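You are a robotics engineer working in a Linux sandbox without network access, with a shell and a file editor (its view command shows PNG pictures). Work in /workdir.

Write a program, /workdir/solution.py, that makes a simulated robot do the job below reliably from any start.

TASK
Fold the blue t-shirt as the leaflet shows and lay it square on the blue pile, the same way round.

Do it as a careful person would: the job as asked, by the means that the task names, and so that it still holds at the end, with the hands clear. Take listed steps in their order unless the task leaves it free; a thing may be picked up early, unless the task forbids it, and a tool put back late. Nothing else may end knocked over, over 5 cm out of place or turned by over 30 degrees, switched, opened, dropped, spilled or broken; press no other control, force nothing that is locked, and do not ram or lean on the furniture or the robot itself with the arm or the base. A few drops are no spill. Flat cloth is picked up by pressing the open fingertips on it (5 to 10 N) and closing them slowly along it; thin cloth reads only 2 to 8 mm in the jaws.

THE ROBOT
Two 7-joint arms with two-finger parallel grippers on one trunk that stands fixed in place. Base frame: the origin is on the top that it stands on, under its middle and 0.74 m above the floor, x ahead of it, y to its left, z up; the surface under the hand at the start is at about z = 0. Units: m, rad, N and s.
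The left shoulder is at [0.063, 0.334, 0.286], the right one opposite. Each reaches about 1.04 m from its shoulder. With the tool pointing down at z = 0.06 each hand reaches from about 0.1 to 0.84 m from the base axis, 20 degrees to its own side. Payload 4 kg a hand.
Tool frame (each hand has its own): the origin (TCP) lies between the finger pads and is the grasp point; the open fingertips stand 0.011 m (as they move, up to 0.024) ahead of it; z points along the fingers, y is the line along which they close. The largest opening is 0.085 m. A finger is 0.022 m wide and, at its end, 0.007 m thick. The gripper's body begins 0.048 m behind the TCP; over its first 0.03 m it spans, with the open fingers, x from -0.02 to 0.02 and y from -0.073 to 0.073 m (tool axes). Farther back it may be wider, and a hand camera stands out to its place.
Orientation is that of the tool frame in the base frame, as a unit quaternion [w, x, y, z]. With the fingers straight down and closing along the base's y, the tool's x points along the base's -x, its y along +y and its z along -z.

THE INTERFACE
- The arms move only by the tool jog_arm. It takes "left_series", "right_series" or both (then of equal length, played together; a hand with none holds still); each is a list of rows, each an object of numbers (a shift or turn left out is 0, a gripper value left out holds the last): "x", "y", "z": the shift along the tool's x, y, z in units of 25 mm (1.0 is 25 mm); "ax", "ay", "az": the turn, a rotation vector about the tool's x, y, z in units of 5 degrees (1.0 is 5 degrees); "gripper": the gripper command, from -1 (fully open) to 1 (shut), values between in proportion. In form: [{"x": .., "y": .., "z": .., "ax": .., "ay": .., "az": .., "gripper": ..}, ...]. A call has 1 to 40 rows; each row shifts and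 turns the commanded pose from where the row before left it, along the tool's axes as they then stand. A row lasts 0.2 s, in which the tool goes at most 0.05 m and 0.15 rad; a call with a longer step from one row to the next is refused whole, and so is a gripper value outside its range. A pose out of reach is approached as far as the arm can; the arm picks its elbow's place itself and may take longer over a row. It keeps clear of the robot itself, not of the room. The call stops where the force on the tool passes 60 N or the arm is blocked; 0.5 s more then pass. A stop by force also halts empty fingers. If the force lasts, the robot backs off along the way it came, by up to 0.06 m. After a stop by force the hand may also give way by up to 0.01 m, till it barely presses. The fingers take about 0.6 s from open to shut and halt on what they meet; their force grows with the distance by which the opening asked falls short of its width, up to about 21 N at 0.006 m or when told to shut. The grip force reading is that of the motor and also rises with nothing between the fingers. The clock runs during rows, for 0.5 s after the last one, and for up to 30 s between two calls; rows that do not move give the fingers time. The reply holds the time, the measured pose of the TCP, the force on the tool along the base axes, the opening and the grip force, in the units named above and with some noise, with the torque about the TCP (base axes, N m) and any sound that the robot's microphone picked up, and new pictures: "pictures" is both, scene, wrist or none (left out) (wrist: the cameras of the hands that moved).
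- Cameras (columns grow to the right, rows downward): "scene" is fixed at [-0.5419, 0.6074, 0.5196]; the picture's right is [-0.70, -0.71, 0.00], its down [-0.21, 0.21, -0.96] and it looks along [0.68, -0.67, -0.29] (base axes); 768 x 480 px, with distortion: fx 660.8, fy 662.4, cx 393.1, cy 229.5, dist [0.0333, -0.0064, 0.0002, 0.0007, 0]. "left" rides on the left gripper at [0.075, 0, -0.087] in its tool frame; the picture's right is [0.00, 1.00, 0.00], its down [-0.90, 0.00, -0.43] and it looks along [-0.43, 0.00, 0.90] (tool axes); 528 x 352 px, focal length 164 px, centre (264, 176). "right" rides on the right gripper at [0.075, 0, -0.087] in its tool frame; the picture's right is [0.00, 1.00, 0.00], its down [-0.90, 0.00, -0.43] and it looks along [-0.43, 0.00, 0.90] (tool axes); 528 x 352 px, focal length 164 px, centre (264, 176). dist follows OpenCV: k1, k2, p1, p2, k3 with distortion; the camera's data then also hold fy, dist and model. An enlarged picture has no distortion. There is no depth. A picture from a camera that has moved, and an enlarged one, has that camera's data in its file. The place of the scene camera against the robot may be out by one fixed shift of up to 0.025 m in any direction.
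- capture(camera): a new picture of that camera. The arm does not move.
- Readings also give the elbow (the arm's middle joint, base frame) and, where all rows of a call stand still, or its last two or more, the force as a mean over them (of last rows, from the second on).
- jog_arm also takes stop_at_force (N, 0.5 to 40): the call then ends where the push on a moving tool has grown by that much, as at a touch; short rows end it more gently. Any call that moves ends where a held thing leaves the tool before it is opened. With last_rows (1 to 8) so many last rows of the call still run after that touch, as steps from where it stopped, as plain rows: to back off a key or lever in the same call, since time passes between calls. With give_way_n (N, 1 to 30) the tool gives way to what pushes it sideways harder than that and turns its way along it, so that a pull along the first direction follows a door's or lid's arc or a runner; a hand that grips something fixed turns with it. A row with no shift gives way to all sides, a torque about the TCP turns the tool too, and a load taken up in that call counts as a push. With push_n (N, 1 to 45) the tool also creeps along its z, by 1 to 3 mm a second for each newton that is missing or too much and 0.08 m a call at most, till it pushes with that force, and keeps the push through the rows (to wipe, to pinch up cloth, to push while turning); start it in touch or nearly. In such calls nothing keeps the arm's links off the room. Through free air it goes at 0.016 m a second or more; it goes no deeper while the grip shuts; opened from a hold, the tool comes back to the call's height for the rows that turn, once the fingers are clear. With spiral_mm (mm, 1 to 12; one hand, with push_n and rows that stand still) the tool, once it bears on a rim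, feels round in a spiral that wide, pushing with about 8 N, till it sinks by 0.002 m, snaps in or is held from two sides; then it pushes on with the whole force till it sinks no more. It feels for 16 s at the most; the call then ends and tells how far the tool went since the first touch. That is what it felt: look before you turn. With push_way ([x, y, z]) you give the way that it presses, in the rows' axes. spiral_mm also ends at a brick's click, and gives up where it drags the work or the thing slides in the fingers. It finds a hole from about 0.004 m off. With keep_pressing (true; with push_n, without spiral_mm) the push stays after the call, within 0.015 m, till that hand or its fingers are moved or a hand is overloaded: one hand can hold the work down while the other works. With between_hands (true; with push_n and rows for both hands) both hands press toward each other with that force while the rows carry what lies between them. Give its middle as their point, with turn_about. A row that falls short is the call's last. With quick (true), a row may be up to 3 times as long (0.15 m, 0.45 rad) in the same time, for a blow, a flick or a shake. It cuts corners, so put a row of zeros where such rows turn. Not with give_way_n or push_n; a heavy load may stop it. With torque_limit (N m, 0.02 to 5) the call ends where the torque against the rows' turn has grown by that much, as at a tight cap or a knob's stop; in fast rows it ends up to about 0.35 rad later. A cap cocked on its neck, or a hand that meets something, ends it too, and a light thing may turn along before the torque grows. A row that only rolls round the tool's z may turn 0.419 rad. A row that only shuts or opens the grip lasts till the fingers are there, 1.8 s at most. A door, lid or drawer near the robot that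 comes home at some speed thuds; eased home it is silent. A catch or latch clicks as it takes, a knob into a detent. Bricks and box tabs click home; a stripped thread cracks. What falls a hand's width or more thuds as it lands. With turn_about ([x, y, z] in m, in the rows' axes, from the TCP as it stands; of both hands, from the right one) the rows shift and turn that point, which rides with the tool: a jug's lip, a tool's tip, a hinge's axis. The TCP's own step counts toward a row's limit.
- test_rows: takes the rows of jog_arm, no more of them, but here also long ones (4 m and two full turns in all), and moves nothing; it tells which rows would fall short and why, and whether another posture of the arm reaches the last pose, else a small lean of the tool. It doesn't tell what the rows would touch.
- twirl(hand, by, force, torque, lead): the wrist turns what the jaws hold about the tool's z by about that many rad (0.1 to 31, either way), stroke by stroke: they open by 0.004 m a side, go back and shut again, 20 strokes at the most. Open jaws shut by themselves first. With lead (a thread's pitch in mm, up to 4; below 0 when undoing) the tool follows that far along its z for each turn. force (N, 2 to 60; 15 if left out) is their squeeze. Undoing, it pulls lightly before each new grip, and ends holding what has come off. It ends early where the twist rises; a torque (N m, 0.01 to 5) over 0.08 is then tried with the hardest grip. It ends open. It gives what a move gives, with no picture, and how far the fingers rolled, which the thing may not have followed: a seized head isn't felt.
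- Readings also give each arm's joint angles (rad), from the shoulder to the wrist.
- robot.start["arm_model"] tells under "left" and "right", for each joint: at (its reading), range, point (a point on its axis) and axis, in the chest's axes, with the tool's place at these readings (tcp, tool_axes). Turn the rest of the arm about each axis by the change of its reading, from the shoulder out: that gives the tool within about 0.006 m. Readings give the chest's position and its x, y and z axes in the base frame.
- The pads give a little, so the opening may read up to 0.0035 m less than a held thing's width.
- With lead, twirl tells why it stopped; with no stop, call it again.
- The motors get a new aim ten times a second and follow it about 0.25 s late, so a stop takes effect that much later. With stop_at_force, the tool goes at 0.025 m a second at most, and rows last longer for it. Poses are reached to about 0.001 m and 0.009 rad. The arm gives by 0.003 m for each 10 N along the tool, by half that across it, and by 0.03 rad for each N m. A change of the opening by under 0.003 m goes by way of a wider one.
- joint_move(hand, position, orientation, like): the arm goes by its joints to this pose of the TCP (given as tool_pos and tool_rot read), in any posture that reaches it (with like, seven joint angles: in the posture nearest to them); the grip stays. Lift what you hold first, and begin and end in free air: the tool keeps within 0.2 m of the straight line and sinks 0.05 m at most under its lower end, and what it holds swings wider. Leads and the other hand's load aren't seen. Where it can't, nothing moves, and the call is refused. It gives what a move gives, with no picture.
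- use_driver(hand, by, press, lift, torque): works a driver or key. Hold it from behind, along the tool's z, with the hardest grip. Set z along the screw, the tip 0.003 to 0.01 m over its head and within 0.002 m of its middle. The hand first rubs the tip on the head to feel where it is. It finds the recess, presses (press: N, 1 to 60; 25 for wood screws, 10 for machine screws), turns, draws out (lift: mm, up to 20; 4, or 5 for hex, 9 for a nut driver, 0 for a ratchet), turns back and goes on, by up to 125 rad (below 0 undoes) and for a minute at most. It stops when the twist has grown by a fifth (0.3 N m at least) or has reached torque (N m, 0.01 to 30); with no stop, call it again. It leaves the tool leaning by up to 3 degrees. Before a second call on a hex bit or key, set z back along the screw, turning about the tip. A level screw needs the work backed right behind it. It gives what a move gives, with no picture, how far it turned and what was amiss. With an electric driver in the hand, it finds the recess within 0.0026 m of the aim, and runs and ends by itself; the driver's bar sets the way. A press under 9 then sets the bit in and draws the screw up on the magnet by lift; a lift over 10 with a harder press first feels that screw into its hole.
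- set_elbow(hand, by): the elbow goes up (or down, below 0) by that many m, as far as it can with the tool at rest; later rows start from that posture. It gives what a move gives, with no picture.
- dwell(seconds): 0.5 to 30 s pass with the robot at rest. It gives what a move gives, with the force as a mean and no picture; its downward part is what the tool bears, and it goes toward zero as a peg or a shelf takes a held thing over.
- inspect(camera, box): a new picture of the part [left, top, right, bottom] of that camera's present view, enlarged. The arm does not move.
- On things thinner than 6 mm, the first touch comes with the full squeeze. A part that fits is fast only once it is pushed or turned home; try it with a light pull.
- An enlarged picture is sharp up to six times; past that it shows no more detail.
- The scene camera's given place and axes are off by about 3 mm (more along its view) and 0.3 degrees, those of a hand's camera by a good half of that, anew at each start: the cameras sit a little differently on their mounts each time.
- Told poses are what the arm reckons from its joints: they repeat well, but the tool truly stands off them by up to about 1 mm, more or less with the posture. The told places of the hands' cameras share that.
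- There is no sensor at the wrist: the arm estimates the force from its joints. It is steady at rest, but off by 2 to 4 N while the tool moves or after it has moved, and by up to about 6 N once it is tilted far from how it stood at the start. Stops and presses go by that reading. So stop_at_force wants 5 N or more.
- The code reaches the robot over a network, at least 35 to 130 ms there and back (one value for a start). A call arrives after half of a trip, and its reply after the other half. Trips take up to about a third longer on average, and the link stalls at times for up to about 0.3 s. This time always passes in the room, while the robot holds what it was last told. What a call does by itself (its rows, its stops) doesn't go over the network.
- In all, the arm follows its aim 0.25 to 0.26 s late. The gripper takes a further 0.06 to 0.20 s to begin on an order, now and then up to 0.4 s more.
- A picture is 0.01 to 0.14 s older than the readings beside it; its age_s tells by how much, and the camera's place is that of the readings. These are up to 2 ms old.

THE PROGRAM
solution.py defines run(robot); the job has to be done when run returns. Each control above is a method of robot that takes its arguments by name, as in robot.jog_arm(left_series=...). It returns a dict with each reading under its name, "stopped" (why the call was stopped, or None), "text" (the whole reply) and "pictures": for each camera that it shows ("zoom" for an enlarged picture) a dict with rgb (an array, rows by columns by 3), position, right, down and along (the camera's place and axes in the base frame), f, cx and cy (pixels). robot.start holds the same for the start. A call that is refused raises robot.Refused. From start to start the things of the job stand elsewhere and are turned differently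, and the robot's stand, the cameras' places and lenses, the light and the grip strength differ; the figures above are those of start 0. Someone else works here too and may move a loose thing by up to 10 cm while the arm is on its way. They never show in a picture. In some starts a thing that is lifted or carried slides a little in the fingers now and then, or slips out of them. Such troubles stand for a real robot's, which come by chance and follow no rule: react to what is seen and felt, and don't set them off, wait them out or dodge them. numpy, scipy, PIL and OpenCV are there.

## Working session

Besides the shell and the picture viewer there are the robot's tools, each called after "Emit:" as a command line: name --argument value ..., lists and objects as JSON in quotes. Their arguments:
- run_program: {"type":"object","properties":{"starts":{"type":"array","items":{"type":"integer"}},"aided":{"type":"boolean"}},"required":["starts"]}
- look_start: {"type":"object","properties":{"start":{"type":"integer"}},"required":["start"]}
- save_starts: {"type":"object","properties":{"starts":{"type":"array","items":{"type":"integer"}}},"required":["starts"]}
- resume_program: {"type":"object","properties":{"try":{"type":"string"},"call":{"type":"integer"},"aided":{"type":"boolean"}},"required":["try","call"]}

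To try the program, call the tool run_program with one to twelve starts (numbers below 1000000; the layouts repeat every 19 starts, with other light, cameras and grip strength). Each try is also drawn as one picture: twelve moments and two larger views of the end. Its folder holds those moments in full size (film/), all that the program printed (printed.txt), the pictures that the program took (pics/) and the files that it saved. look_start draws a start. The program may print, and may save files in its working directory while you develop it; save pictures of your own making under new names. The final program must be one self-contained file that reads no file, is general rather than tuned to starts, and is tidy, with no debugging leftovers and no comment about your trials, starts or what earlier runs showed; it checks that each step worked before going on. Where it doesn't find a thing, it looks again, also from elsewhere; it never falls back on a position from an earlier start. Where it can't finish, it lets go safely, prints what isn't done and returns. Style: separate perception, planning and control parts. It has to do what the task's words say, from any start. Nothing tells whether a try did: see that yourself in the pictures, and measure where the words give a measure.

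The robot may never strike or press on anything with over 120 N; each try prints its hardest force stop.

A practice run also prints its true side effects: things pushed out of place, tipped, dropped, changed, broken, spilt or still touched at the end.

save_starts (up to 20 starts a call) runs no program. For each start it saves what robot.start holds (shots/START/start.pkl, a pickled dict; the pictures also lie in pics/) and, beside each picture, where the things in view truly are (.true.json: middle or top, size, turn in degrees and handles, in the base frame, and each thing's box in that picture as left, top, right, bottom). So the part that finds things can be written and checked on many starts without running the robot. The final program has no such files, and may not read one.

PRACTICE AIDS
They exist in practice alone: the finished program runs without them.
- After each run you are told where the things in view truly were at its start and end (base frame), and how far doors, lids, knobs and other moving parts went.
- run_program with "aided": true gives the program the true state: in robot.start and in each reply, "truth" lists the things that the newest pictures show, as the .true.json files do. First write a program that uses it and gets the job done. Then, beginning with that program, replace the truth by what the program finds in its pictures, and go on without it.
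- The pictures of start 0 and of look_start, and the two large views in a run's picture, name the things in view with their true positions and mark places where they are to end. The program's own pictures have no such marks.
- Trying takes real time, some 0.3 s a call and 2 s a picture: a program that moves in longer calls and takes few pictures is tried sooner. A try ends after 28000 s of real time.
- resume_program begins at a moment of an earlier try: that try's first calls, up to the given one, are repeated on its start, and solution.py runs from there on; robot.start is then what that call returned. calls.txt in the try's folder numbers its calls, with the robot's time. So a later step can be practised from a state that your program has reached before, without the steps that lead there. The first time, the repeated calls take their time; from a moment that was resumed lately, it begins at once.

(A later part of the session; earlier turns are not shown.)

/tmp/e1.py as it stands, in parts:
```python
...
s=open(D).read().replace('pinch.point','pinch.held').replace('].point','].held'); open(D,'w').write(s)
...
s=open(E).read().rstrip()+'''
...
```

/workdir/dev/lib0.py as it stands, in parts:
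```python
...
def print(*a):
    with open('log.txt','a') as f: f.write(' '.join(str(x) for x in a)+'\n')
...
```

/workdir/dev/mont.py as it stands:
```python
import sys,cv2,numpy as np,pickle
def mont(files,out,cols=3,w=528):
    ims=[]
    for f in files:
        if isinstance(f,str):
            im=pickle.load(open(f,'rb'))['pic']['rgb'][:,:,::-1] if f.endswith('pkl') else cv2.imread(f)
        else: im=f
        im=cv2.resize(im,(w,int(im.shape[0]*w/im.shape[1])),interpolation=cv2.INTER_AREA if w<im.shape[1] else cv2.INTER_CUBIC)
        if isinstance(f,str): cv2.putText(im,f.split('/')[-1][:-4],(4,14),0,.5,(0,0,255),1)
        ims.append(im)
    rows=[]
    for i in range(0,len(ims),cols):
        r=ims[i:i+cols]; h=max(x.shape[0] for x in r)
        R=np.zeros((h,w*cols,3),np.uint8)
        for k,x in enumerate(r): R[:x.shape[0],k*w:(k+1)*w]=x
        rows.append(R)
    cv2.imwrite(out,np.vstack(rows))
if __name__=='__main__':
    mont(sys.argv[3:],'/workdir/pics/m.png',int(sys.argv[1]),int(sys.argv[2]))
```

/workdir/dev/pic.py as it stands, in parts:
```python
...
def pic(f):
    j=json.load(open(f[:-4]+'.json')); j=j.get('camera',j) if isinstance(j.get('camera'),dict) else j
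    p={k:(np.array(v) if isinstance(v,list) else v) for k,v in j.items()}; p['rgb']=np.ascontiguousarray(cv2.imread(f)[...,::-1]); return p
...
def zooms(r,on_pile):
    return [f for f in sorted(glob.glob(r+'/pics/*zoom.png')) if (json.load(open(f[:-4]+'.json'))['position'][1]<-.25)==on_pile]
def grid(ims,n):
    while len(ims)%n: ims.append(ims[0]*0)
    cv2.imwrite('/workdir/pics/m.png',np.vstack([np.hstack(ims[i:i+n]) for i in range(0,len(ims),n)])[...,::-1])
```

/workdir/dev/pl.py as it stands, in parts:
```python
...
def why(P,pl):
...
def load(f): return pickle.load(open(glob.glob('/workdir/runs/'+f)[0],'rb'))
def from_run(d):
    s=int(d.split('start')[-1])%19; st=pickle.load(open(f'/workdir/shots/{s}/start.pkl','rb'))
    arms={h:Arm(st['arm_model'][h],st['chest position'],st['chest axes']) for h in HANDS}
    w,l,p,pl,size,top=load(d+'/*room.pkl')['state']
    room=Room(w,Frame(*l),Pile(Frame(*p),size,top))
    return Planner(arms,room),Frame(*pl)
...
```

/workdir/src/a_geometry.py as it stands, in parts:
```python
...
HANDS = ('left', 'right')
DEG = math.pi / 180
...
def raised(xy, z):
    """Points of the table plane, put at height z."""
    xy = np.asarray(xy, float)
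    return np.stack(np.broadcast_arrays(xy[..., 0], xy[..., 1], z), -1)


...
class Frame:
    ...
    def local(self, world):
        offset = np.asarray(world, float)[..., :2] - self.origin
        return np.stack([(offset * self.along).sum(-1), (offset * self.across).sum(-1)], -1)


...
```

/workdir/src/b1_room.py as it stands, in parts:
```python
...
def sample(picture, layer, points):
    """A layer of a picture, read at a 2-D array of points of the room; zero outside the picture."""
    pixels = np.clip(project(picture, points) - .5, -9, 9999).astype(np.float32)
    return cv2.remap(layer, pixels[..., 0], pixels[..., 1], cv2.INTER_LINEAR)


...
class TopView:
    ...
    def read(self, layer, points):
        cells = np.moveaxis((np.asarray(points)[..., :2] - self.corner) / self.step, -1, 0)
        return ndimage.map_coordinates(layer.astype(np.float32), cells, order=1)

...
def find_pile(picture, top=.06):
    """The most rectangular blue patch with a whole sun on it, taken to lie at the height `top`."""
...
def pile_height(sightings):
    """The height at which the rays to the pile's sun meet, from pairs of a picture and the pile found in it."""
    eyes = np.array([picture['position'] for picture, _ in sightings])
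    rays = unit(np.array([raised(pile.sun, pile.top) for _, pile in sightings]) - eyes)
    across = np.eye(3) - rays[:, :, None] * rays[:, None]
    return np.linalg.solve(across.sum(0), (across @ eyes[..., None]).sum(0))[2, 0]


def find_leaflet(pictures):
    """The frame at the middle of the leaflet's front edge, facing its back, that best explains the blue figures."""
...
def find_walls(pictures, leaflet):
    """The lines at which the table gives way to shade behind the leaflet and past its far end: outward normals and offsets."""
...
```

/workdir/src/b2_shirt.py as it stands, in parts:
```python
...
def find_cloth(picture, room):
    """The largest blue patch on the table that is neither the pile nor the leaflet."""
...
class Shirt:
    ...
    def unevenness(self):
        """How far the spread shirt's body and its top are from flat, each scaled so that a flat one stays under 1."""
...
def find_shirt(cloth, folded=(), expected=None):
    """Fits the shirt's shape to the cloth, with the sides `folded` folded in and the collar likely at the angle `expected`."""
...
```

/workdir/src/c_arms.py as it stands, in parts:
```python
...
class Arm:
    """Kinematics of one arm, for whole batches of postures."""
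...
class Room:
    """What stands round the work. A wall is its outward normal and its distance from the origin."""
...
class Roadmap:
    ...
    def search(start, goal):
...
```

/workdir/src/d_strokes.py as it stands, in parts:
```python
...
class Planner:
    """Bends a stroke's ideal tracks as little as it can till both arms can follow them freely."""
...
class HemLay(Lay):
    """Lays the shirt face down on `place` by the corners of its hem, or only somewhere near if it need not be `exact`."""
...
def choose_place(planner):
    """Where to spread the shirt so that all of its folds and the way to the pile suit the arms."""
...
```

```bash
cd /workdir && cat src/b2_shirt.py; cat dev/pic.py dev/meas.py; cat runs/038_start238/printed.txt; ls runs/038_start238/pics | wc -l
```

```text
# ======================================================================================================================
# Perception: the shirt
# ======================================================================================================================

OUTLINE_STEP = .003
# How much shorter the folded shirt is for having been pinched at its crease.
CREASE_TUCK = .012


class Cloth:
    """The shirt's outline in a top view."""

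    def __init__(self, view, ring):
        self.view = view
        self.outline = resampled(ndimage.gaussian_filter1d(ring, 1.5, axis=0, mode='wrap'), OUTLINE_STEP)
        self.inward = left_of(unit(np.roll(self.outline, -3, 0) - np.roll(self.outline, 3, 0)))
        self.mask = view.inside(ring)
        self.middle = view.points[self.mask].mean(0)
        self.area = area(self.outline)
        self.sun_showing, self.print = view.find_print(self.mask)
        self.tree = cKDTree(self.outline)

    def edge(self, point, outward, width=.022, reach=.08):
        """The point of the line through `point` at which a finger coming in against `outward` first meets the cloth."""
        ahead, side = Frame(point, bearing(outward)).local(self.outline).T
        ahead = ahead[(np.abs(side) < width / 2) & (np.abs(ahead) < reach) & (self.inward @ outward < .3)]
        return point + outward * (ahead.max() if len(ahead) else 0.)

    def outermost(self, angle):
        return self.outline[np.argmax(self.outline @ heading(angle))]

    def wrinkles(self, frame):
        """The share of the cloth along a frame's middle line that ridges and their shadows take up."""
        shade = np.log(self.view.light + .02)
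        ridges = np.abs(ndimage.gaussian_filter(shade, 2) - ndimage.gaussian_filter(shade, 6)) > .05
        inner = ndimage.binary_erosion(self.mask, iterations=14) & (np.abs(frame.local(self.view.points)[..., 1]) < .11)
        return ridges[inner].sum() / max(inner.sum(), 1)

    def way_in(self, point):
        return unit(self.view.points[self.mask & (length(self.view.points - point) < .035)].mean(0) - point)

    def tips(self):
        """The outline's outermost points, each with the way from it into the cloth."""
        tips = []
        for tip in map(self.outermost, np.arange(0, 360, 10) * DEG):
            if all(length(tip - other) > .02 for other, _ in tips):
                inward, around = self.way_in(tip), self.outline[length(self.outline - tip) < .02]
                tips.append((around[np.argmin(around @ inward)], inward))
        return tips

    def hold_near(self, point, inward):
        """The point of the outline next to `point`, and a way from it into the cloth that leans toward `inward`."""
        nearest = self.outline[self.tree.query(point)[1]]
        inward = unit(self.way_in(nearest) + .7 * inward)
        return self.edge(nearest, -inward, reach=.02), inward


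def shadow_of(view, corners):
    """The cells of a top view that a convex body with these corners hides."""
    eye = view.picture['position']
    flat = eye[:2] + (corners[:, :2] - eye[:2]) * ((eye[2] - view.height) / np.maximum(eye[2] - corners[:, 2], .02))[:, None]
    return view.inside(cv2.convexHull(flat.astype(np.float32))[:, 0])


def find_cloth(picture, room):
    """The largest blue patch on the table that is neither the pile nor the leaflet."""
    view = TopView(picture, picture['position'][:2] - (.145, 0), .5)
    square = np.array(list(itertools.product((-.5, .5), repeat=2)))
    pile = room.pile.frame.world(square * (room.pile.size + .02))
    view.cloth &= ~shadow_of(view, np.vstack([raised(pile, 0.), raised(pile, room.pile.top)]))
    up, side = (square * (.14, LEAFLET_SIZE[1]) + (.19, 0)).T
    figures = raised(room.leaflet.world(np.stack([up * math.sin(LEAFLET_LEAN), side], -1)), up * math.cos(LEAFLET_LEAN))
    view.cloth &= ~shadow_of(view, figures)
    rings = view.garments()
    return Cloth(view, max(rings, key=area)) if rings else None


def shirt_outline(folded):
    """Points and inward normals of the shirt's outline without the sleeves, with the sides `folded` folded in."""
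    s, w = resampled(SHIRT, .002).T
    for side in folded:
        w = side * np.minimum(side * w, half_width(s))
    ring = resampled(np.stack([s, w], -1), .01)
    inward = left_of(unit(np.roll(ring, -1, 0) - np.roll(ring, 1, 0)))
    body = (np.abs(ring[:, 1]) < .115) | (ring[:, 0] < .21)
    return ring[body], inward[body]


def fit_shirt(cloth, model, guesses, favoured):
    """The frame that lays a model outline on the cloth's outline, and how far each of its points stays off.

    If the first guess is `favoured`, another has to fit clearly better to be taken.
    """
    points, normals = model
    tree = cKDTree(np.hstack([cloth.outline, .02 * cloth.inward]))
    fits = []
    for frame in guesses:
        for tolerance in np.geomspace(.04, .008, 14):
            placed, facing = frame.world(points), frame.world(normals) - frame.origin
            misses, nearest = tree.query(np.hstack([placed, .02 * facing]))
            weights = 1 / (1 + (misses / tolerance) ** 2)
            slopes = np.column_stack([facing, (left_of(placed - frame.origin) * facing).sum(1)]) * weights[:, None]
            change = np.linalg.lstsq(slopes, ((cloth.outline[nearest] - placed) * facing).sum(1) * weights, rcond=None)[0]
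            frame = Frame(frame.origin + change[:2], frame.angle + change[2])
        misfit = np.minimum(misses, .025).mean() - .004 * (favoured and not fits)
        fits.append((misfit, frame, cloth.tree.query(frame.world(points))[0]))
    return min(fits, key=lambda fit: fit[0])[1:]


@dataclass
class Shirt:
    """A shirt that lies more or less open. Its frame is at the middle of the hem and points to the middle of the collar."""
    cloth: Cloth
    frame: Frame
    length: float
    collar_width: float
    misses: np.ndarray

    @property
    def face_up(self):
        return self.cloth.sun_showing > .1

    @property
    def hem_corners(self):
        return [self.cloth.outermost(self.frame.angle + math.pi - side * 38 * DEG) for side in (-1, 1)]

    @property
    def shoulders(self):
        return [self.cloth.hold_near(self.frame.world((self.length - .04, w)), -self.frame.along) for w in (-.13, .13)]

    @property
    def hem_shows(self):
        """Whether the shirt is open enough to tell its hem."""
        return (self.cloth.area > .085 and np.median(self.misses) < (.025 if self.cloth.print else .012)
                and np.diff(self.frame.local(self.hem_corners)[:, 1])[0] > .16)

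    def edge(self, s, w, outward):
        return self.frame.local(self.cloth.edge(self.frame.world((s, w)), outward, .006, .1))

    def width(self, s, half=HEM_WIDTH / 2):
        return self.edge(s, half, self.frame.across)[1] - self.edge(s, -half, -self.frame.across)[1]

    def unevenness(self):
        """How far the spread shirt's body and its top are from flat, each scaled so that a flat one stays under 1."""
        hem = max(abs(self.edge(0, w, -self.frame.along)[0]) for w in (-.12, 0, .12))
        shoulder = min(self.edge(.4, w, self.frame.along)[0] for w in (-.085, .085))
        sleeve = min(side * self.edge(self.length - .055, side * .17, side * self.frame.across)[1] for side in (-1, 1))
        body = ((SHIRT_LENGTH - self.length) / .012, (HEM_WIDTH - min(map(self.width, (.03, .11, .19)))) / .025, hem / .014,
                self.cloth.wrinkles(self.frame) / .02)
        top = abs(self.collar_width - COLLAR_WIDTH) / .022, (self.length - shoulder - .02) / .014, (.175 - sleeve) / .031
        self.faults = np.array([body[0], top[0], body[1], body[2], top[1], body[3]])  #D
        return max(body), max(top)


def find_shirt(cloth, folded=(), expected=None):
    """Fits the shirt's shape to the cloth, with the sides `folded` folded in and the collar likely at the angle `expected`."""
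    angles = [] if expected is None else [expected]
    angles += [] if folded else list(np.arange(0, 360, 20) * DEG)
    guesses = [Frame(cloth.middle - SHIRT_LENGTH / 2 * heading(angle), angle) for angle in angles]
    if cloth.print:
        guesses = [Frame(cloth.print.world((NECK_TO_SUN - SHIRT_LENGTH, 0)), cloth.print.angle)]
    frame, misses = fit_shirt(cloth, shirt_outline(folded), guesses, expected is not None)
    peaks = np.array([cloth.outermost(frame.angle + side * 19 * DEG) for side in (1, -1)])
    neck = peaks.mean(0) - frame.origin
    if abs(neck @ frame.across) < .03:
        frame.angle = bearing(neck)
    hem = np.mean([cloth.edge(frame.world((0, w)), -frame.along, .006, .03) for w in (-.07, .07)], 0)
    frame.origin = hem
    return Shirt(cloth, frame, frame.local(peaks.mean(0))[0], length(peaks[0] - peaks[1]), misses)


def find_on_pile(picture, pile, packet):
    """The frame of the folded shirt on the pile, and how far it juts out past the pile. None if its print does not show."""
    view = TopView(picture, pile.frame.origin, .25, pile.top + .015)
    ring = max(view.garments(), key=area, default=None)
    showing, printed = (0., None) if ring is None else view.find_print(view.inside(ring))
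    if not printed or showing < .75:
        return None
    local = pile.frame.local(ring)
    beyond = np.array([local.max(0), -local.min(0)]) - pile.size / 2
    ahead = pile.frame.local(printed.origin)[0] + NECK_TO_SUN - (packet.size[0] - CREASE_TUCK) / 2
    aside = np.maximum(beyond[:, 1] - (packet.size[1] - pile.size[1]) / 2, 0) @ (1, -1)
    log('ONPILE', np.array([ahead, aside]), round(wrap(printed.angle - pile.frame.angle) / DEG), 'beyond', beyond, 'sun', showing)  #D
    return Frame(pile.frame.world((ahead, aside)), printed.angle), beyond.max()


def edge_shift(picture, cloth, edge, inward):
    """How far further in the cloth's edge lies, seen from close by; None if the cloth no longer lies as it did."""
    view = TopView(picture, edge, .06, step=.001)
    was, now = cloth.view.read(cloth.mask, view.points)[view.known] > .5, (view.cloth | view.yellow)[view.known]
    depth, side = np.moveaxis(Frame(edge, bearing(inward)).local(view.points), -1, 0)
    met = depth[ndimage.binary_opening(view.cloth, iterations=2) & (np.abs(side) < .011) & (np.abs(depth) < .03)]
    log('hover agree', (was & now).sum() / (1 + was.sum()), (~was & ~now).sum() / (1 + (~was).sum()), met.min() if len(met) else None)  #D
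    if (was & now).sum() < .45 * was.sum() or (~was & ~now).sum() < .35 * (~was).sum():
        return None
    return float(np.clip(met.min(), -.012, .012)) if len(met) else 0.


import json,os
def pic(f):
    j=json.load(open(f[:-4]+'.json')); j=j.get('camera',j) if isinstance(j.get('camera'),dict) else j
    p={k:(np.array(v) if isinstance(v,list) else v) for k,v in j.items()}; p['rgb']=np.ascontiguousarray(cv2.imread(f)[...,::-1]); return p
PILES={0:(.135,-.567,-64),1:(.406,-.399,-58),2:(.424,-.446,-66),3:(.061,-.564,-99),4:(.432,-.504,-54),5:(.399,-.437,-44),6:(.418,-.469,-18),7:(.132,-.539,-75),8:(.511,-.522,-33),9:(.455,-.523,-60),10:(.079,-.586,-108),11:(.086,-.551,-109),12:(.43,-.547,-48),13:(.452,-.47,-33),14:(.439,-.519,-30),15:(.391,-.494,-28),16:(.336,-.474,-39),17:(.363,-.46,-54),18:(.464,-.579,-46)}
ENDS={240:(.432,-.551,-50),241:(.456,-.472,-36)}
def true_pile(n):
    x,y,a=ENDS.get(n,PILES[n%19]); return Frame(np.array([x,y]),(a+90)*DEG)
def zooms(r,on_pile):
    return [f for f in sorted(glob.glob(r+'/pics/*zoom.png')) if (json.load(open(f[:-4]+'.json'))['position'][1]<-.25)==on_pile]
def grid(ims,n):
    while len(ims)%n: ims.append(ims[0]*0)
    cv2.imwrite('/workdir/pics/m.png',np.vstack([np.hstack(ims[i:i+n]) for i in range(0,len(ims),n)])[...,::-1])
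# last picture over the pile of each run (or given pngs): outline in the true pile's frame
exec(open('/workdir/dev/pl.py').read()); exec(open('/workdir/dev/pic.py').read())
fs=sum([[a] if a.endswith('png') else [zooms(r,True)[-1] for r in sorted(glob.glob('runs/%s*'%a))] for a in sys.argv[1:]],[]); ims=[]; px=400
for f in fs:
    n=int(f.split('start')[1].split('/')[0]); p=pic(f); F=true_pile(n)
    v=TopView(p,F.origin,.25,.075); ring=max(v.garments(),key=area); l=F.local(ring); pts=F.local(v.points[v.inside(ring)])
    sh,pr=v.find_print(v.inside(ring)); B,size=box_round(ring,F.angle)
    e=np.r_[l[:,0].max()-.1145,-l[:,0].min()-.1145,l[:,1].max()-.0945,-l[:,1].min()-.0945]
    print(n,f[-12:-9],'edges(collar,crease,left,right)',(e*1000).round(),'size-pile',((size-(.229,.189))*1000).round(),'fill %.2f'%(area(ring)/size.prod()),'box %.0f'%(wrap(B.angle-F.angle)/DEG),*(('print %.0f'%(wrap(pr.angle-F.angle)/DEG),(F.local(pr.origin)*1000).round()) if pr else ()))
    g=np.linspace(.17,-.17,px); im=np.ascontiguousarray(sample(p,p['rgb'],raised(F.world(np.stack(np.meshgrid(g,g,indexing='ij'),-1)),.075)))
    to=lambda l:np.round((.17-np.array(l)[:,::-1])/.34*(px-1)).astype(np.int32); sq=np.array([(1,1),(1,-1),(-1,-1),(-1,1)])
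    cv2.polylines(im,[to(sq*(.1145,.0945))],True,(255,0,0),1); cv2.polylines(im,[to(sq*(.1395,.1195))],True,(0,160,0),1)
    cv2.putText(im,'%d/%s'%(n,f[-12:-9]),(3,14),0,.5,(255,0,0),1); ims.append(im)
grid(ims,4)
Beginning again, because the shirt will not lie flat.
Beginning again, because the sides are not folded straight.
Not finished: the shirt is not folded and laid on the pile (the shirt will not lie flat).
190
```

```bash
cd /workdir && cat > dev/tl.py <<'E'
# table looks of a run, top-down:  tl.py 038_start238 [from to] 
exec(open('/workdir/dev/pl.py').read()); exec(open('/workdir/dev/pic.py').read())
fs=zooms('runs/'+sys.argv[1],False)
if len(sys.argv)>2: fs=fs[int(sys.argv[2]):int(sys.argv[3])]
ims=[]; px=int(sys.argv[4]) if len(sys.argv)>4 else 300
for f in fs:
    p=pic(f); g=np.linspace(.36,-.36,px)
    P=np.stack(np.meshgrid(g,g,indexing='ij'),-1)+(.28,0)
    im=np.ascontiguousarray(sample(p,p['rgb'],raised(P,0.)))
    cv2.putText(im,f[-12:-9],(3,14),0,.5,(255,0,0),1); ims.append(im)
grid(ims,1800//px)
print(len(fs))
E
python dev/tl.py 038_start238; grep -c . runs/038_start238/calls.txt; head -5 runs/038_start238/calls.txt
```

```text
24
487
1 1.8 s jog_arm
2 11.7 s joint_move
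3 21.7 s joint_move
4 21.8 s capture
5 21.9 s capture
```

View /workdir/pics/m.png

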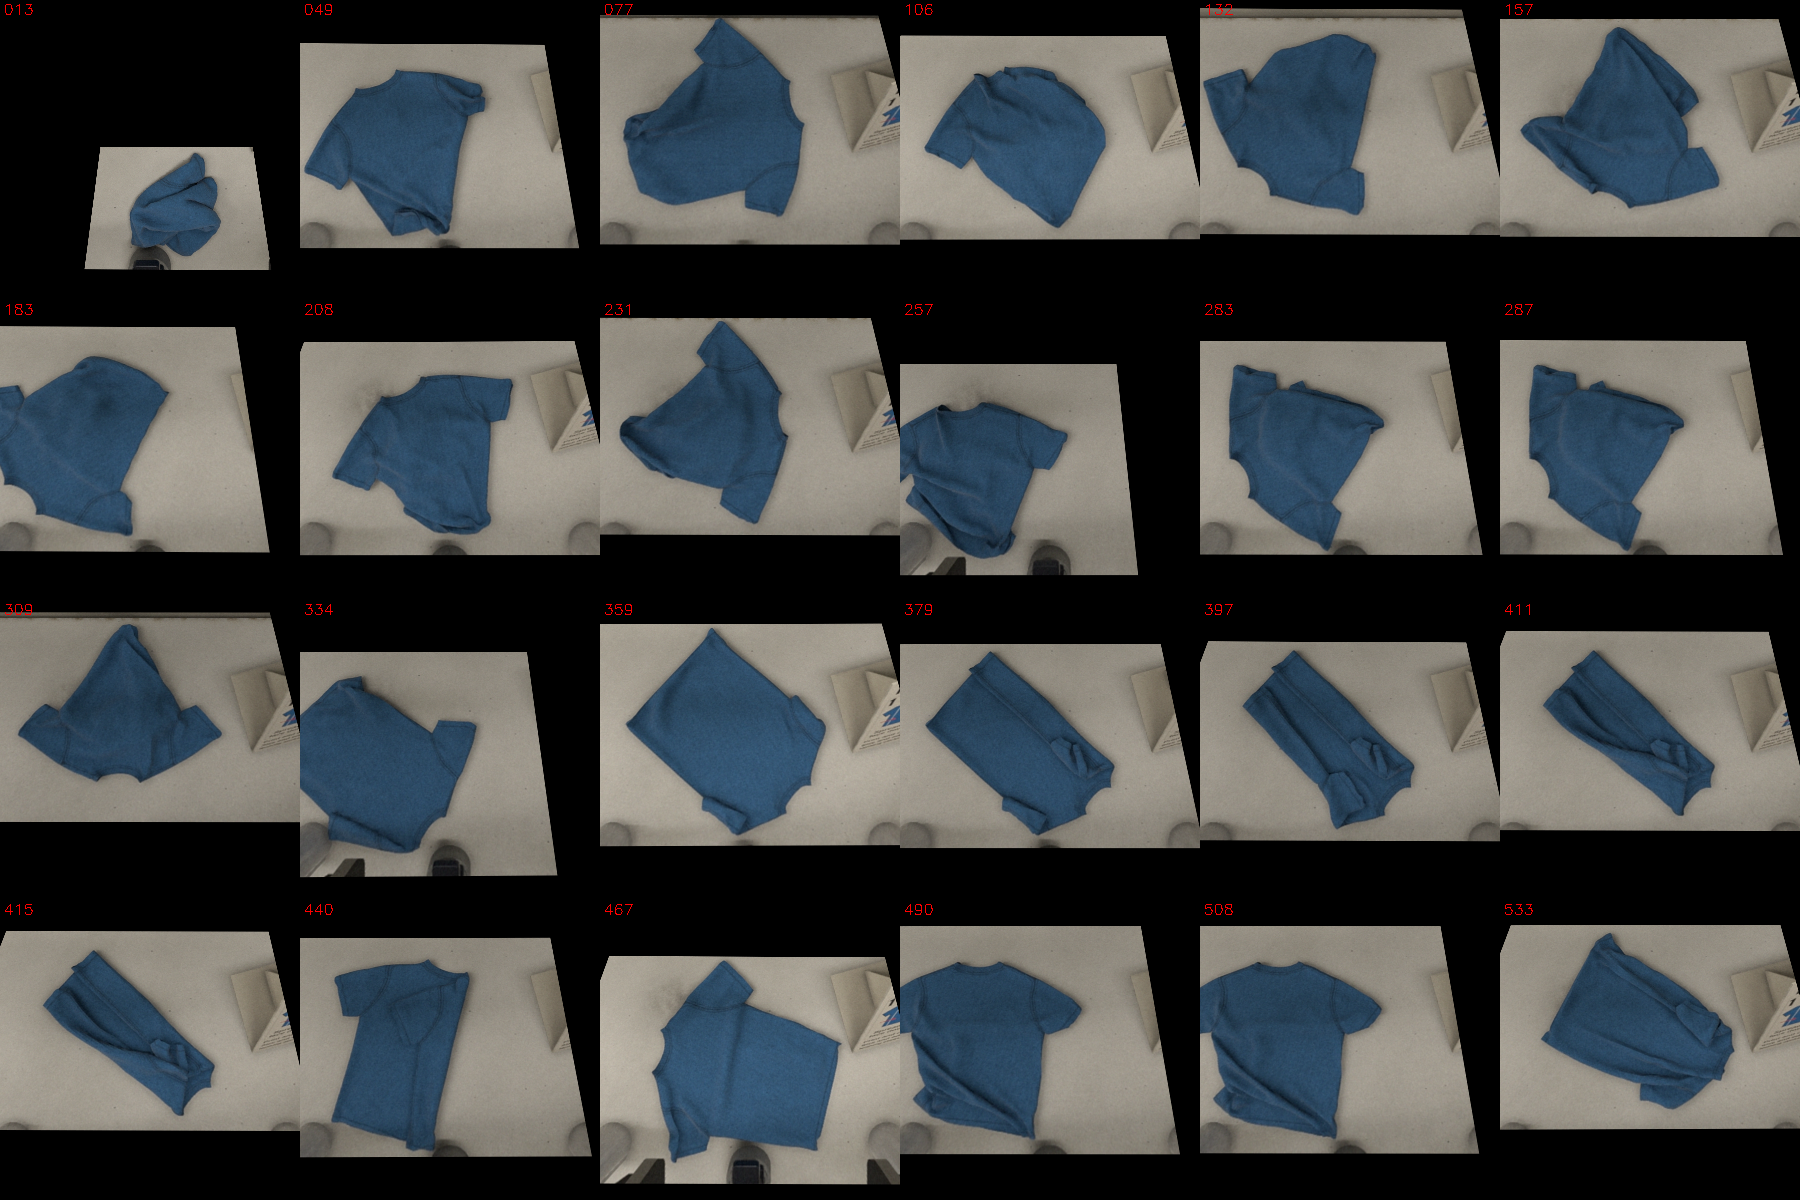

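```bash
cd /workdir && cat dev/pl.py; ls runs/038_start238/pics | head -30; cat src/b1_room.py
```

```text
import sys,pickle,time
sys.path.insert(0,'/workdir/dev')
import glob
exec(''.join(open(f).read() for f in sorted(glob.glob('/workdir/src/[a-y]*_*.py'))))
from lay import things
from mont import mont
np.set_printoptions(precision=3,suppress=True,linewidth=160)
if 'Pile' not in globals():
    @dataclass
    class Pile:
        frame:Frame
        size:np.ndarray
        top:float
def log(*a): pass
def keep(*a,**k): pass
A_={0:.62,3:.6,7:.62,10:.65,11:.6}
def setup(s):
    st=pickle.load(open(f'/workdir/shots/{s}/start.pkl','rb'))
    arms={h:Arm(st['arm_model'][h],st['chest position'],st['chest axes']) for h in HANDS}
    T=things(s); l=T['leaflet']; p=T.get('folded blue t-shirt',dict(centre=[.061,-.564],yaw=-99))
    a=(l['yaw']+90)*DEG
    room=Room([(heading(0.),A_[s])] if s in A_ else [(heading(45*DEG),.445)],Frame(np.array(l['centre'][:2])-heading(a)*.0965,a),Pile(Frame(np.array(p['centre'][:2]),(p['yaw']+90)*DEG),np.array([.229,.189]),.062))
    n=-left_of(room.walls[0][0]); room.walls.append((n,room.pile.frame.origin@n+.22))
    return st,arms,room
def desc(pl):
    out=[]
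    for h in HANDS:
        P=pl.poses[h]; tl=lambda R:round(math.degrees(math.acos(-R[2,2])))
        out.append('%s@%s yaw%4d tilt %s'%(h[0],pl.pinches[h].point,bearing(P[0][1][:,0])/DEG,[tl(P[i][1]) for i in(1,len(P)//2,-2)]))
    return 'cost %6.1f strain %.2f '%(pl.cost,pl.strain)+' '.join(out)+' '+str(pl.settings)
def side(F,sg,ws=.2):
    inw=-sg*F.across
    return Fold([edge_pinch(F.world((.025,sg*.15)),inw),edge_pinch(F.world((.31,sg*ws)),inw)],Frame(F.world((0,sg*.092)),bearing(inw)),25*DEG,.012,.004)
def hem(F):
    return Fold([edge_pinch(F.world((0,sg*.07)),F.along) for sg in(-1,1)],Frame(F.world((.205,0)),F.angle),35*DEG,.025,.004)
def over(F,pile):
    ps=[edge_pinch(F.world((.415,sg*.07)),-F.along) for sg in(-1,1)]
    end=Frame(pile.frame.world((.08,0)),pile.frame.angle)
    return Lay(ps,.145,.2,[Lay.start(ps,end,1)],[.008,.008,.04],None,.062,30*DEG,.02)
def why(P,pl):
    out=[];c={}
    for h in HANDS:
        q=pl.postures[h];a=P.arms[h];c[h]=a.spheres(q);g=P.room.gaps(c[h])
        names=['trunk']+['wall%d'%i for i in range(len(P.room.walls))]+['leaf','pile','table']
        for n,x in zip(names,g):
            if x.min()<.021: out.append('%s:%s%.0f@%d'%(h[0],n,x.min()*1000,x.argmin()))
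        j=a.room_in_joints(q)
        for k in range(7):
            if j[:,k].min()<.085: out.append('%s:q%d %.2f@%d'%(h[0],k+1,j[:,k].min(),j[:,k].argmin()))
        s=np.array([a.stretch(*p) for p in pl.poses[h]])
        if s.max()>.98: out.append('%s:far%.3f@%d'%(h[0],s.max(),s.argmax()))
    b=between(c['left'],c['right'])
    if b.min()<.021: out.append('arms%.0f@%d'%(b.min()*1000,b.argmin()))
    return ' '.join(out)
def load(f): return pickle.load(open(glob.glob('/workdir/runs/'+f)[0],'rb'))
def from_run(d):
    s=int(d.split('start')[-1])%19; st=pickle.load(open(f'/workdir/shots/{s}/start.pkl','rb'))
    arms={h:Arm(st['arm_model'][h],st['chest position'],st['chest axes']) for h in HANDS}
    w,l,p,pl,size,top=load(d+'/*room.pkl')['state']
    room=Room(w,Frame(*l),Pile(Frame(*p),size,top))
    return Planner(arms,room),Frame(*pl)
def qs(d): return {c:dict(zip(HANDS,map(np.array,q))) for c,q in map(eval,open('/workdir/runs/%s/q.txt'%d))}
def state(P,q):
    out=[];c={}
    for h in HANDS:
        a=P.arms[h];c[h]=a.spheres(q[h]);g=P.room.gaps(c[h]); p,R=a.pose(q[h])
        out.append('%s q%s p%s tilt%d '%(h[0],np.round(q[h],1).tolist(),np.round(p,2).tolist(),math.degrees(math.acos(-R[2,2])))+' '.join('%s%.0f'%(n,x*1000) for n,x in zip(['trunk','w0','w1','leaf','pile','table'],g) if x<.025))
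    return ' | '.join(out).replace(', ',',')+' arms%.0f'%(1000*between(c['left'],c['right']))
def body_at(P,q):
    b=Body.__new__(Body); b.arms,b.room,b.planner=P.arms,P.room,P; b.reading={h+'_joint angles':q[h] for h in HANDS}; return b
def route(P,q,g=None):
    b=body_at(P,q); t=time.time()
    try: r=b.route(g or b.reaching(REST))
    except Trouble: return 'NONE(%.0fs)'%(time.time()-t)
    cur=dict(q); tot=0
    for h,p in r: tot+=np.abs(p-cur[h]).max(); cur[h]=p
    return '%s(%.1frad,%.1fs)'%(''.join(h[0] for h,_ in r),tot,time.time()-t)
000_left.json
000_left.png
000_right.json
000_right.png
000_scene.json
000_scene.png
006_left.json
006_left.png
007_right.json
007_right.png
009_zoom.json
009_zoom.png
012_left.json
012_left.png
013_zoom.json
013_zoom.png
021_right.json
021_right.png
022_left.json
022_left.png
048_left.json
048_left.png
049_zoom.json
049_zoom.png
055_right.json
055_right.png
056_left.json
056_left.png
076_left.json
076_left.png
# ======================================================================================================================
# Perception: pictures and the room
# ======================================================================================================================

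# The blue figures on the leaflet's card: from where to where up the card, and from where to where to its left.
LEAFLET_FIGURES = ((.146, .231, .12, .176), (.2, .226, .106, .192), (.146, .231, .03, .067), (.189, .231, -.07, -.034),
                   (.172, .231, -.17, -.134))
SUN_RADIUS = .022


def project(picture, points):
    offset = np.asarray(points, float) - picture['position']
    depth = np.maximum(offset @ picture['along'], 1e-4)
    return np.stack([picture['cx'] + picture['f'] * (offset @ picture['right']) / depth,
                     picture['cy'] + picture['f'] * (offset @ picture['down']) / depth], -1)


def sample(picture, layer, points):
    """A layer of a picture, read at a 2-D array of points of the room; zero outside the picture."""
    pixels = np.clip(project(picture, points) - .5, -9, 9999).astype(np.float32)
    return cv2.remap(layer, pixels[..., 0], pixels[..., 1], cv2.INTER_LINEAR)


def colour_layers(picture):
    """How blue and how bright each pixel is against the table's white, and a layer of ones."""
    rgb = cv2.GaussianBlur(picture['rgb'].astype(np.float32), (0, 0), .6)
    palest = rgb.min(-1)
    white = np.median(rgb[palest >= np.percentile(palest, 85)], axis=0)
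    rgb *= np.clip(white.mean() / white, .85, 1.18)
    red, blue = rgb[..., 0], rgb[..., 2]
    return np.dstack([(blue - red) / (blue + red + 12), rgb.mean(-1) / white.mean(), np.ones_like(red)])


class TopView:
    """A picture laid flat on a level plane, as a square of half width `reach` round `centre`."""

    def __init__(self, picture, centre, reach, height=.004, step=.0015):
        self.picture, self.height, self.step = picture, height, step
        self.corner = np.asarray(centre, float) - reach
        count = int(2 * reach / step) + 1
        self.points = self.corner + step * np.stack(np.indices((count, count)), -1)
        self.blue, self.light, seen = cv2.split(sample(picture, colour_layers(picture), raised(self.points, height)))
        self.yellow = self.blue < -.33
        self.cloth = (self.blue > .17) & (self.light > .06)
        self.seen = seen > .999
        self.known = self.seen & ~ndimage.binary_dilation(~self.cloth & (self.light < .36), iterations=2)

    def read(self, layer, points):
        cells = np.moveaxis((np.asarray(points)[..., :2] - self.corner) / self.step, -1, 0)
        return ndimage.map_coordinates(layer.astype(np.float32), cells, order=1)

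    def rings(self, mask, least_area):
        """The counter-clockwise outlines of a mask's patches."""
        found = cv2.findContours(mask.astype(np.uint8), cv2.RETR_EXTERNAL, cv2.CHAIN_APPROX_NONE)[0]
        rings = [self.corner + self.step * ring[:, 0, ::-1] for ring in found]
        return [ring if area(ring) > 0 else ring[::-1] for ring in rings if abs(area(ring)) > least_area]

    def inside(self, ring):
        cells = np.round((ring - self.corner) / self.step).astype(np.int32)[:, ::-1]
        return cv2.fillPoly(np.zeros(self.cloth.shape, np.uint8), [cells], 1) > 0

    def garments(self):
        return self.rings(ndimage.binary_closing(self.cloth | self.yellow, iterations=2), .008)

    def find_print(self, region):
        """The share of the printed sun that shows in a region, and the frame at the sun that points to the collar."""
        labels, count = ndimage.label(ndimage.binary_opening(self.yellow & region, iterations=2))
        if not count:
            return 0., None
        yellow = self.points[labels == 1 + np.argmax(np.bincount(labels.ravel())[1:])]
        sun, showing = yellow.mean(0), len(yellow) * self.step ** 2 / (math.pi * SUN_RADIUS ** 2)
        letters = self.points[ndimage.binary_erosion(region, iterations=3) & (self.blue < .25)]
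        letters = letters[np.abs(length(letters - sun) - .062) < .023]
        if len(letters) * self.step ** 2 < 1e-4:
            return showing, None
        frame = Frame(sun, bearing(sun - letters.mean(0)))
        row = frame.local(letters)
        row = row[np.abs(row[:, 0] - np.median(row[:, 0])) < .018]
        if np.ptp(row[:, 1]) > .07:
            frame.angle -= np.polyfit(row[:, 1], row[:, 0], 1)[0]
        return showing, frame


@dataclass
class Pile:
    """Folded shirts: the frame's first axis points to the collar, and the size is along its axes."""
    frame: Frame
    size: np.ndarray
    top: float
    sun: np.ndarray = None

    def distance(self, points):
        sides = np.abs(self.frame.local(points)) - self.size / 2 - .005
        return outside(sides[..., 0], sides[..., 1], points[..., 2] - self.top)


def box_round(ring, angle):
    """The frame and size of the smallest rectangle round an outline, with its first axis nearest to `angle`."""
    turned = cv2.minAreaRect(ring.astype(np.float32))[2] * DEG
    frame = Frame(np.zeros(2), angle + wrap(turned - angle, math.pi / 2))
    local = frame.local(ring)
    return Frame(frame.world((local.max(0) + local.min(0)) / 2), frame.angle), np.ptp(local, axis=0)


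def find_pile(picture, top=.06):
    """The most rectangular blue patch with a whole sun on it, taken to lie at the height `top`."""
    view = TopView(picture, picture['position'][:2], .6, top)
    piles = []
    for ring in view.garments():
        showing, printed = view.find_print(view.inside(ring))
        if not printed or not .5 < showing < 1.6:
            continue
        frame, size = box_round(ring, printed.angle)
        if size.min() > .15 and size.max() < .32 and area(ring) > .8 * size.prod():
            piles.append((area(ring) / size.prod(), Pile(frame, size, top, printed.origin)))
    return max(piles, key=lambda pile: pile[0])[1] if piles else None


def pile_height(sightings):
    """The height at which the rays to the pile's sun meet, from pairs of a picture and the pile found in it."""
    eyes = np.array([picture['position'] for picture, _ in sightings])
    rays = unit(np.array([raised(pile.sun, pile.top) for _, pile in sightings]) - eyes)
    across = np.eye(3) - rays[:, :, None] * rays[:, None]
    return np.linalg.solve(across.sum(0), (across @ eyes[..., None]).sum(0))[2, 0]


def find_leaflet(pictures):
    """The frame at the middle of the leaflet's front edge, facing its back, that best explains the blue figures."""
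    up, side = (grid.ravel() for grid in np.meshgrid(np.arange(.13, .255, .0125), np.arange(-.195, .21, .0125)))
    figure = np.any([(up > a) & (up < b) & (side > c) & (side < d) for a, b, c, d in LEAFLET_FIGURES], axis=0)
    card = np.stack([up * math.sin(LEAFLET_LEAN), side], -1)
    layers = []
    for picture in pictures:
        blue, light, _ = cv2.split(colour_layers(picture))
        layers.append(np.dstack([blue > .17, (np.abs(blue) < .17) & (light > .45)]).astype(np.float32))

    def scores(poses, every):
        frames = Frame(poses[:, None, :2], poses[:, 2:])
        points, inked = raised(frames.world(card[::every]), up[::every] * math.cos(LEAFLET_LEAN)), figure[::every]
        total = 0
        for picture, layer in zip(pictures, layers):
            blue, white = np.moveaxis(sample(picture, layer, points), -1, 0)
            total += (blue - white)[:, inked].mean(1) - 2 * blue[:, ~inked].mean(1)
        return total

    poses = np.array(list(itertools.product(np.arange(.15, .85, .02), np.arange(-.8, .6, .02), np.arange(-80, 81, 8) * DEG)))
    poses = poses[np.argsort(np.concatenate([scores(part, 5) for part in np.array_split(poses, 20)]))[-40:]]
    random = np.random.default_rng(0)
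    for spread in (.012, .008, .005, .003, .002):
        poses = np.vstack([poses, poses.repeat(12, 0) + random.normal(0, spread, (12 * len(poses), 3)) * (1, 1, 5)])
        found = scores(poses, 1)
        poses = poses[np.argsort(found)[-30:]]
    log('leaflet', poses[-1], found.max())  #D
    return Frame(poses[-1, :2], poses[-1, 2]) if found.max() > .8 else None


def find_walls(pictures, leaflet):
    """The lines at which the table gives way to shade behind the leaflet and past its far end: outward normals and offsets."""
    points, slopes = [], []
    for picture in pictures:
        view = TopView(picture, (.3, -.2), .9, 0., .004)
        shade = np.log(ndimage.gaussian_filter(view.light, .8) + .02)
        slope = np.stack(np.gradient(shade), -1)
        plain = ndimage.binary_erosion(view.known & ~view.cloth, iterations=3) & (length(slope) > .008)
        eye, cells = leaflet.local(picture['position']), leaflet.local(view.points)
        share = cells[..., 0] / (cells[..., 0] - eye[0] + picture['position'][2] * math.tan(LEAFLET_LEAN))
        on_card = np.abs(cells[..., 1] + share * (eye[1] - cells[..., 1])) < LEAFLET_SIZE[1] / 2 + .015
        plain &= ~(on_card & (np.abs(share * picture['position'][2] / LEAFLET_SIZE[2] - .5) < .58))
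        points.append(view.points[plain])
        slopes.append(slope[plain] / np.maximum(length(slope[plain]), .05)[:, None])
    points, slopes = np.vstack(points), np.vstack(slopes)
    feet = leaflet.world([(back, side * LEAFLET_SIZE[1] / 2) for back in (0, LEAFLET_SIZE[0]) for side in (-1, 1)])

    def strongest_edge(angles):
        edges = []
        for normal in heading(angles):
            weights = np.maximum(-slopes @ normal - 2 * np.abs(slopes @ left_of(normal)), 0)
            nearest = (feet @ normal).max() - .03
            votes, marks = np.histogram(points @ normal, np.arange(nearest, nearest + .3, .004), weights=weights)
            votes = ndimage.gaussian_filter1d(votes, 1.5)
            edges.append((votes.max(), normal, marks[votes.argmax()]))
        log('wall', *max(edges, key=lambda edge: edge[0]))  #D
        return max(edges, key=lambda edge: edge[0])[1:]

    back = strongest_edge(leaflet.angle + np.arange(-30, 30, .5) * DEG)
    far_end = np.sign(leaflet.origin @ left_of(back[0])) * math.pi / 2
    return [back, strongest_edge(bearing(back[0]) + far_end + np.zeros(1))]
```

```bash
cd /workdir && cat >> dev/pic.py <<'E'
def from_final(d):
    r='/workdir/runs/'+d; s=int(d.split('start')[-1])%19; st=pickle.load(open(f'/workdir/shots/{s}/start.pkl','rb'))
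    arms={h:Arm(st['arm_model'][h],st['chest position'],st['chest axes']) for h in HANDS}
    if not glob.glob(r+'/*room.pkl'):
        ps=[pic(r+'/pics/'+n+'.png') for n in('000_left','000_right')]+[pic(sorted(glob.glob(r+'/pics/*_%s.png'%h))[1]) for h in HANDS]
        room=Room(); room.leaflet=find_leaflet(ps); sg=[(p,q) for p in ps if (q:=find_pile(p))]; room.walls=find_walls(ps,room.leaflet)
        z=pic(zooms(r,True)[0]); room.pile=find_pile(z,pile_height(sg+[(z,find_pile(z))])+.003)
        pl=choose_place(Planner(arms,room))
        pickle.dump(dict(state=(room.walls,*[(f.origin,f.angle) for f in(room.leaflet,room.pile.frame,pl)],room.pile.size,room.pile.top)),open(r+'/0_room.pkl','wb'))
    return from_run(d)
E
cat > dev/t22.py <<'E'
exec(open('/workdir/dev/pl.py').read()); exec(open('/workdir/dev/pic.py').read())
d=sys.argv[1]; t=time.time(); P,place=from_final(d); print('place',place.origin,place.angle/DEG,P.room.walls,P.room.leaflet,time.time()-t)
for f in zooms('runs/'+d,False)[int(sys.argv[2]):int(sys.argv[3])]:
    c=find_cloth(pic(f),P.room); s=find_shirt(c)
    print(f[-12:-9],'area %.3f'%c.area,'miss %.3f'%np.median(s.misses),'hemw %.3f'%np.diff(s.frame.local(s.hem_corners)[:,1])[0],'shows',s.hem_shows,'ang',round(s.frame.angle/DEG),'len %.3f'%s.length,np.round(s.unevenness(),1),end=' ')
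    if s.hem_shows:
        for ex in (True,False):
            pl=P.search(HemLay(s.frame,s.hem_corners,s.face_up,place,c.edge,ex),rounds=Planner.ROUGH_ROUNDS); print('| %.0f'%pl.price,why(P,pl),end=' ')
    print(flush=True)
E
time python dev/t22.py 038_start238 1 24
```

```text
place [0.456 0.199] 223.66395568847653 [(array([ 1.   , -0.004]), np.float64(0.5920854158765477)), (array([-0.004, -1.   ]), np.float64(0.8329192839054231))] Frame(origin=array([ 0.331, -0.443]), angle=np.float64(0.2835647278849979)) 36.032432556152344
049 area 0.105 miss 0.010 hemw 0.347 shows True ang 326 len 0.389 [4.3 3.5] | 47 l:wall020@21 l:q4 0.07@2 l:far0.983@12 r:trunk19@1 r:far0.983@22 arms19@22 | 58 l:trunk6@1 l:q4 0.05@1 r:wall020@20 r:far0.982@22 arms19@0 
077 area 0.126 miss 0.007 hemw 0.316 shows True ang 138 len 0.428 [3.4 2.9] | 319 l:wall02@4 r:wall019@20 r:leaf18@0 arms20@22 | 50 l:wall09@4 r:wall020@21 r:leaf18@1 r:far0.983@22 arms18@0 
106 area 0.098 miss 0.011 hemw 0.251 shows True ang 62 len 0.366 [5.5 5.4] | 44 l:trunk15@1 l:wall019@21 l:q6 0.08@5 l:far0.984@13 r:trunk19@17 r:leaf17@0 r:far0.982@22 arms17@2 | 120 l:wall020@22 l:leaf16@0 r:trunk9@1 r:wall019@21 r:leaf11@20 arms14@1 
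132 area 0.116 miss 0.007 hemw 0.358 shows True ang 201 len 0.425 [1.2 6.4] | 38 r:wall018@1 | 14 r:wall018@1 
157 area 0.110 miss 0.013 hemw 0.294 shows False ang 17 len 0.418 [5.  6.3] 
183 area 0.120 miss 0.012 hemw 0.345 shows True ang 63 len 0.402 [2.5 3.6] | 110 r:trunk9@1 r:wall020@21 r:leaf15@20 | 17 l:trunk20@1 l:far0.983@12 r:far0.982@22 arms17@22 
208 area 0.103 miss 0.009 hemw 0.360 shows True ang 330 len 0.401 [2.6 5.6] | 88 l:trunk8@1 r:wall019@21 arms16@1 | 330 l:trunk-5@1 l:q4 0.08@18 r:wall020@21 r:q6 0.08@5 r:far0.982@22 arms13@0 
231 area 0.101 miss 0.019 hemw 0.371 shows False ang 339 len 0.416 [2.7 5.5] 
257 area 0.102 miss 0.019 hemw 0.213 shows False ang 224 len 0.351 [8.  7.9] 
283 area 0.095 miss 0.009 hemw 0.371 shows True ang 160 len 0.323 [9.1 3.1] | 26 r:wall019@21 | 4 r:wall020@21 r:far0.982@22 arms20@17 
287 area 0.095 miss 0.009 hemw 0.372 shows True ang 160 len 0.323 [9.1 3.1] | 26 r:wall019@21 | 4 r:wall020@21 r:far0.982@22 arms20@17 
309 area 0.091 miss 0.019 hemw 0.333 shows False ang 121 len 0.403 [3.  5.3] 
334 area 0.125 miss 0.008 hemw 0.295 shows True ang -136 len 0.413 [1.7 2. ] | 20 l:q4 0.08@1 r:wall020@21 r:far0.981@4 | 7 l:q4 0.08@1 r:wall019@21 r:far0.982@4 arms19@1 
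359 area 0.127 miss 0.001 hemw 0.304 shows True ang -133 len 0.420 [1.  0.7] | 26 r:wall019@1 | 6 r:wall019@1 r:far0.982@5 arms19@1 
379 area 0.099 miss 0.006 hemw 0.229 shows True ang -133 len 0.426 [4.6 2.8] | 18 r:wall019@21 | 8 r:wall020@21 r:far0.982@5 arms20@1 
397 area 0.080 miss 0.004 hemw 0.397 shows False ang 136 len 0.208 [18.6 12.3] 
411 area 0.067 miss 0.005 hemw 0.397 shows False ang 136 len 0.161 [22.6 14.6] 
415 area 0.067 miss 0.005 hemw 0.395 shows False ang 136 len 0.160 [22.6 14.6] 
440 area 0.103 miss 0.003 hemw 0.248 shows True ang -17 len 0.432 [3.1 0.9] | 488 l:trunk-20@1 l:q4 0.07@1 r:trunk7@3 r:wall019@21 arms11@0 | 376 l:trunk-9@1 l:q4 0.06@1 l:q6 0.08@5 r:trunk15@1 r:wall020@20 arms10@1 
467 area 0.135 miss 0.005 hemw 0.258 shows True ang 77 len 0.423 [1.7 0.7] | 2770 l:wall03@21 l:q6 0.04@13 l:far1.011@13 r:leaf-6@1 r:q4 0.07@1 r:q7 -0.12@22 arms-69@9 | 2163 l:wall011@21 l:q6 0.00@5 l:far0.993@13 r:leaf5@1 r:q4 0.04@1 r:q6 0.08@9 r:far0.995@22 arms-73@9 
490 area 0.126 miss 0.008 hemw 0.294 shows True ang -12 len 0.371 [7.  5.5] | 346 l:trunk-3@1 l:q4 0.05@1 r:trunk15@2 r:wall020@20 r:far0.982@4 arms18@0 | 99 l:trunk6@1 r:trunk6@3 r:wall020@20 arms16@0 
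508 area 0.126 miss 0.010 hemw 0.295 shows True ang -12 len 0.372 [7.1 5.2] | 329 l:trunk0@1 l:q4 0.06@1 r:trunk15@1 r:wall019@20 r:far0.983@5 arms19@0 | 326 l:trunk4@1 r:trunk3@3 r:wall019@21 r:far0.982@22 arms13@0 
533 area 0.104 miss 0.008 hemw 0.294 shows True ang -118 len 0.414 [10.1  2.9] | 25 l:q4 0.07@1 r:wall017@1 r:far0.981@5 arms18@0 | 6 r:wall020@21 r:far0.982@22 
real	1m18.285s
user	1m17.307s
sys	0m0.888s
```

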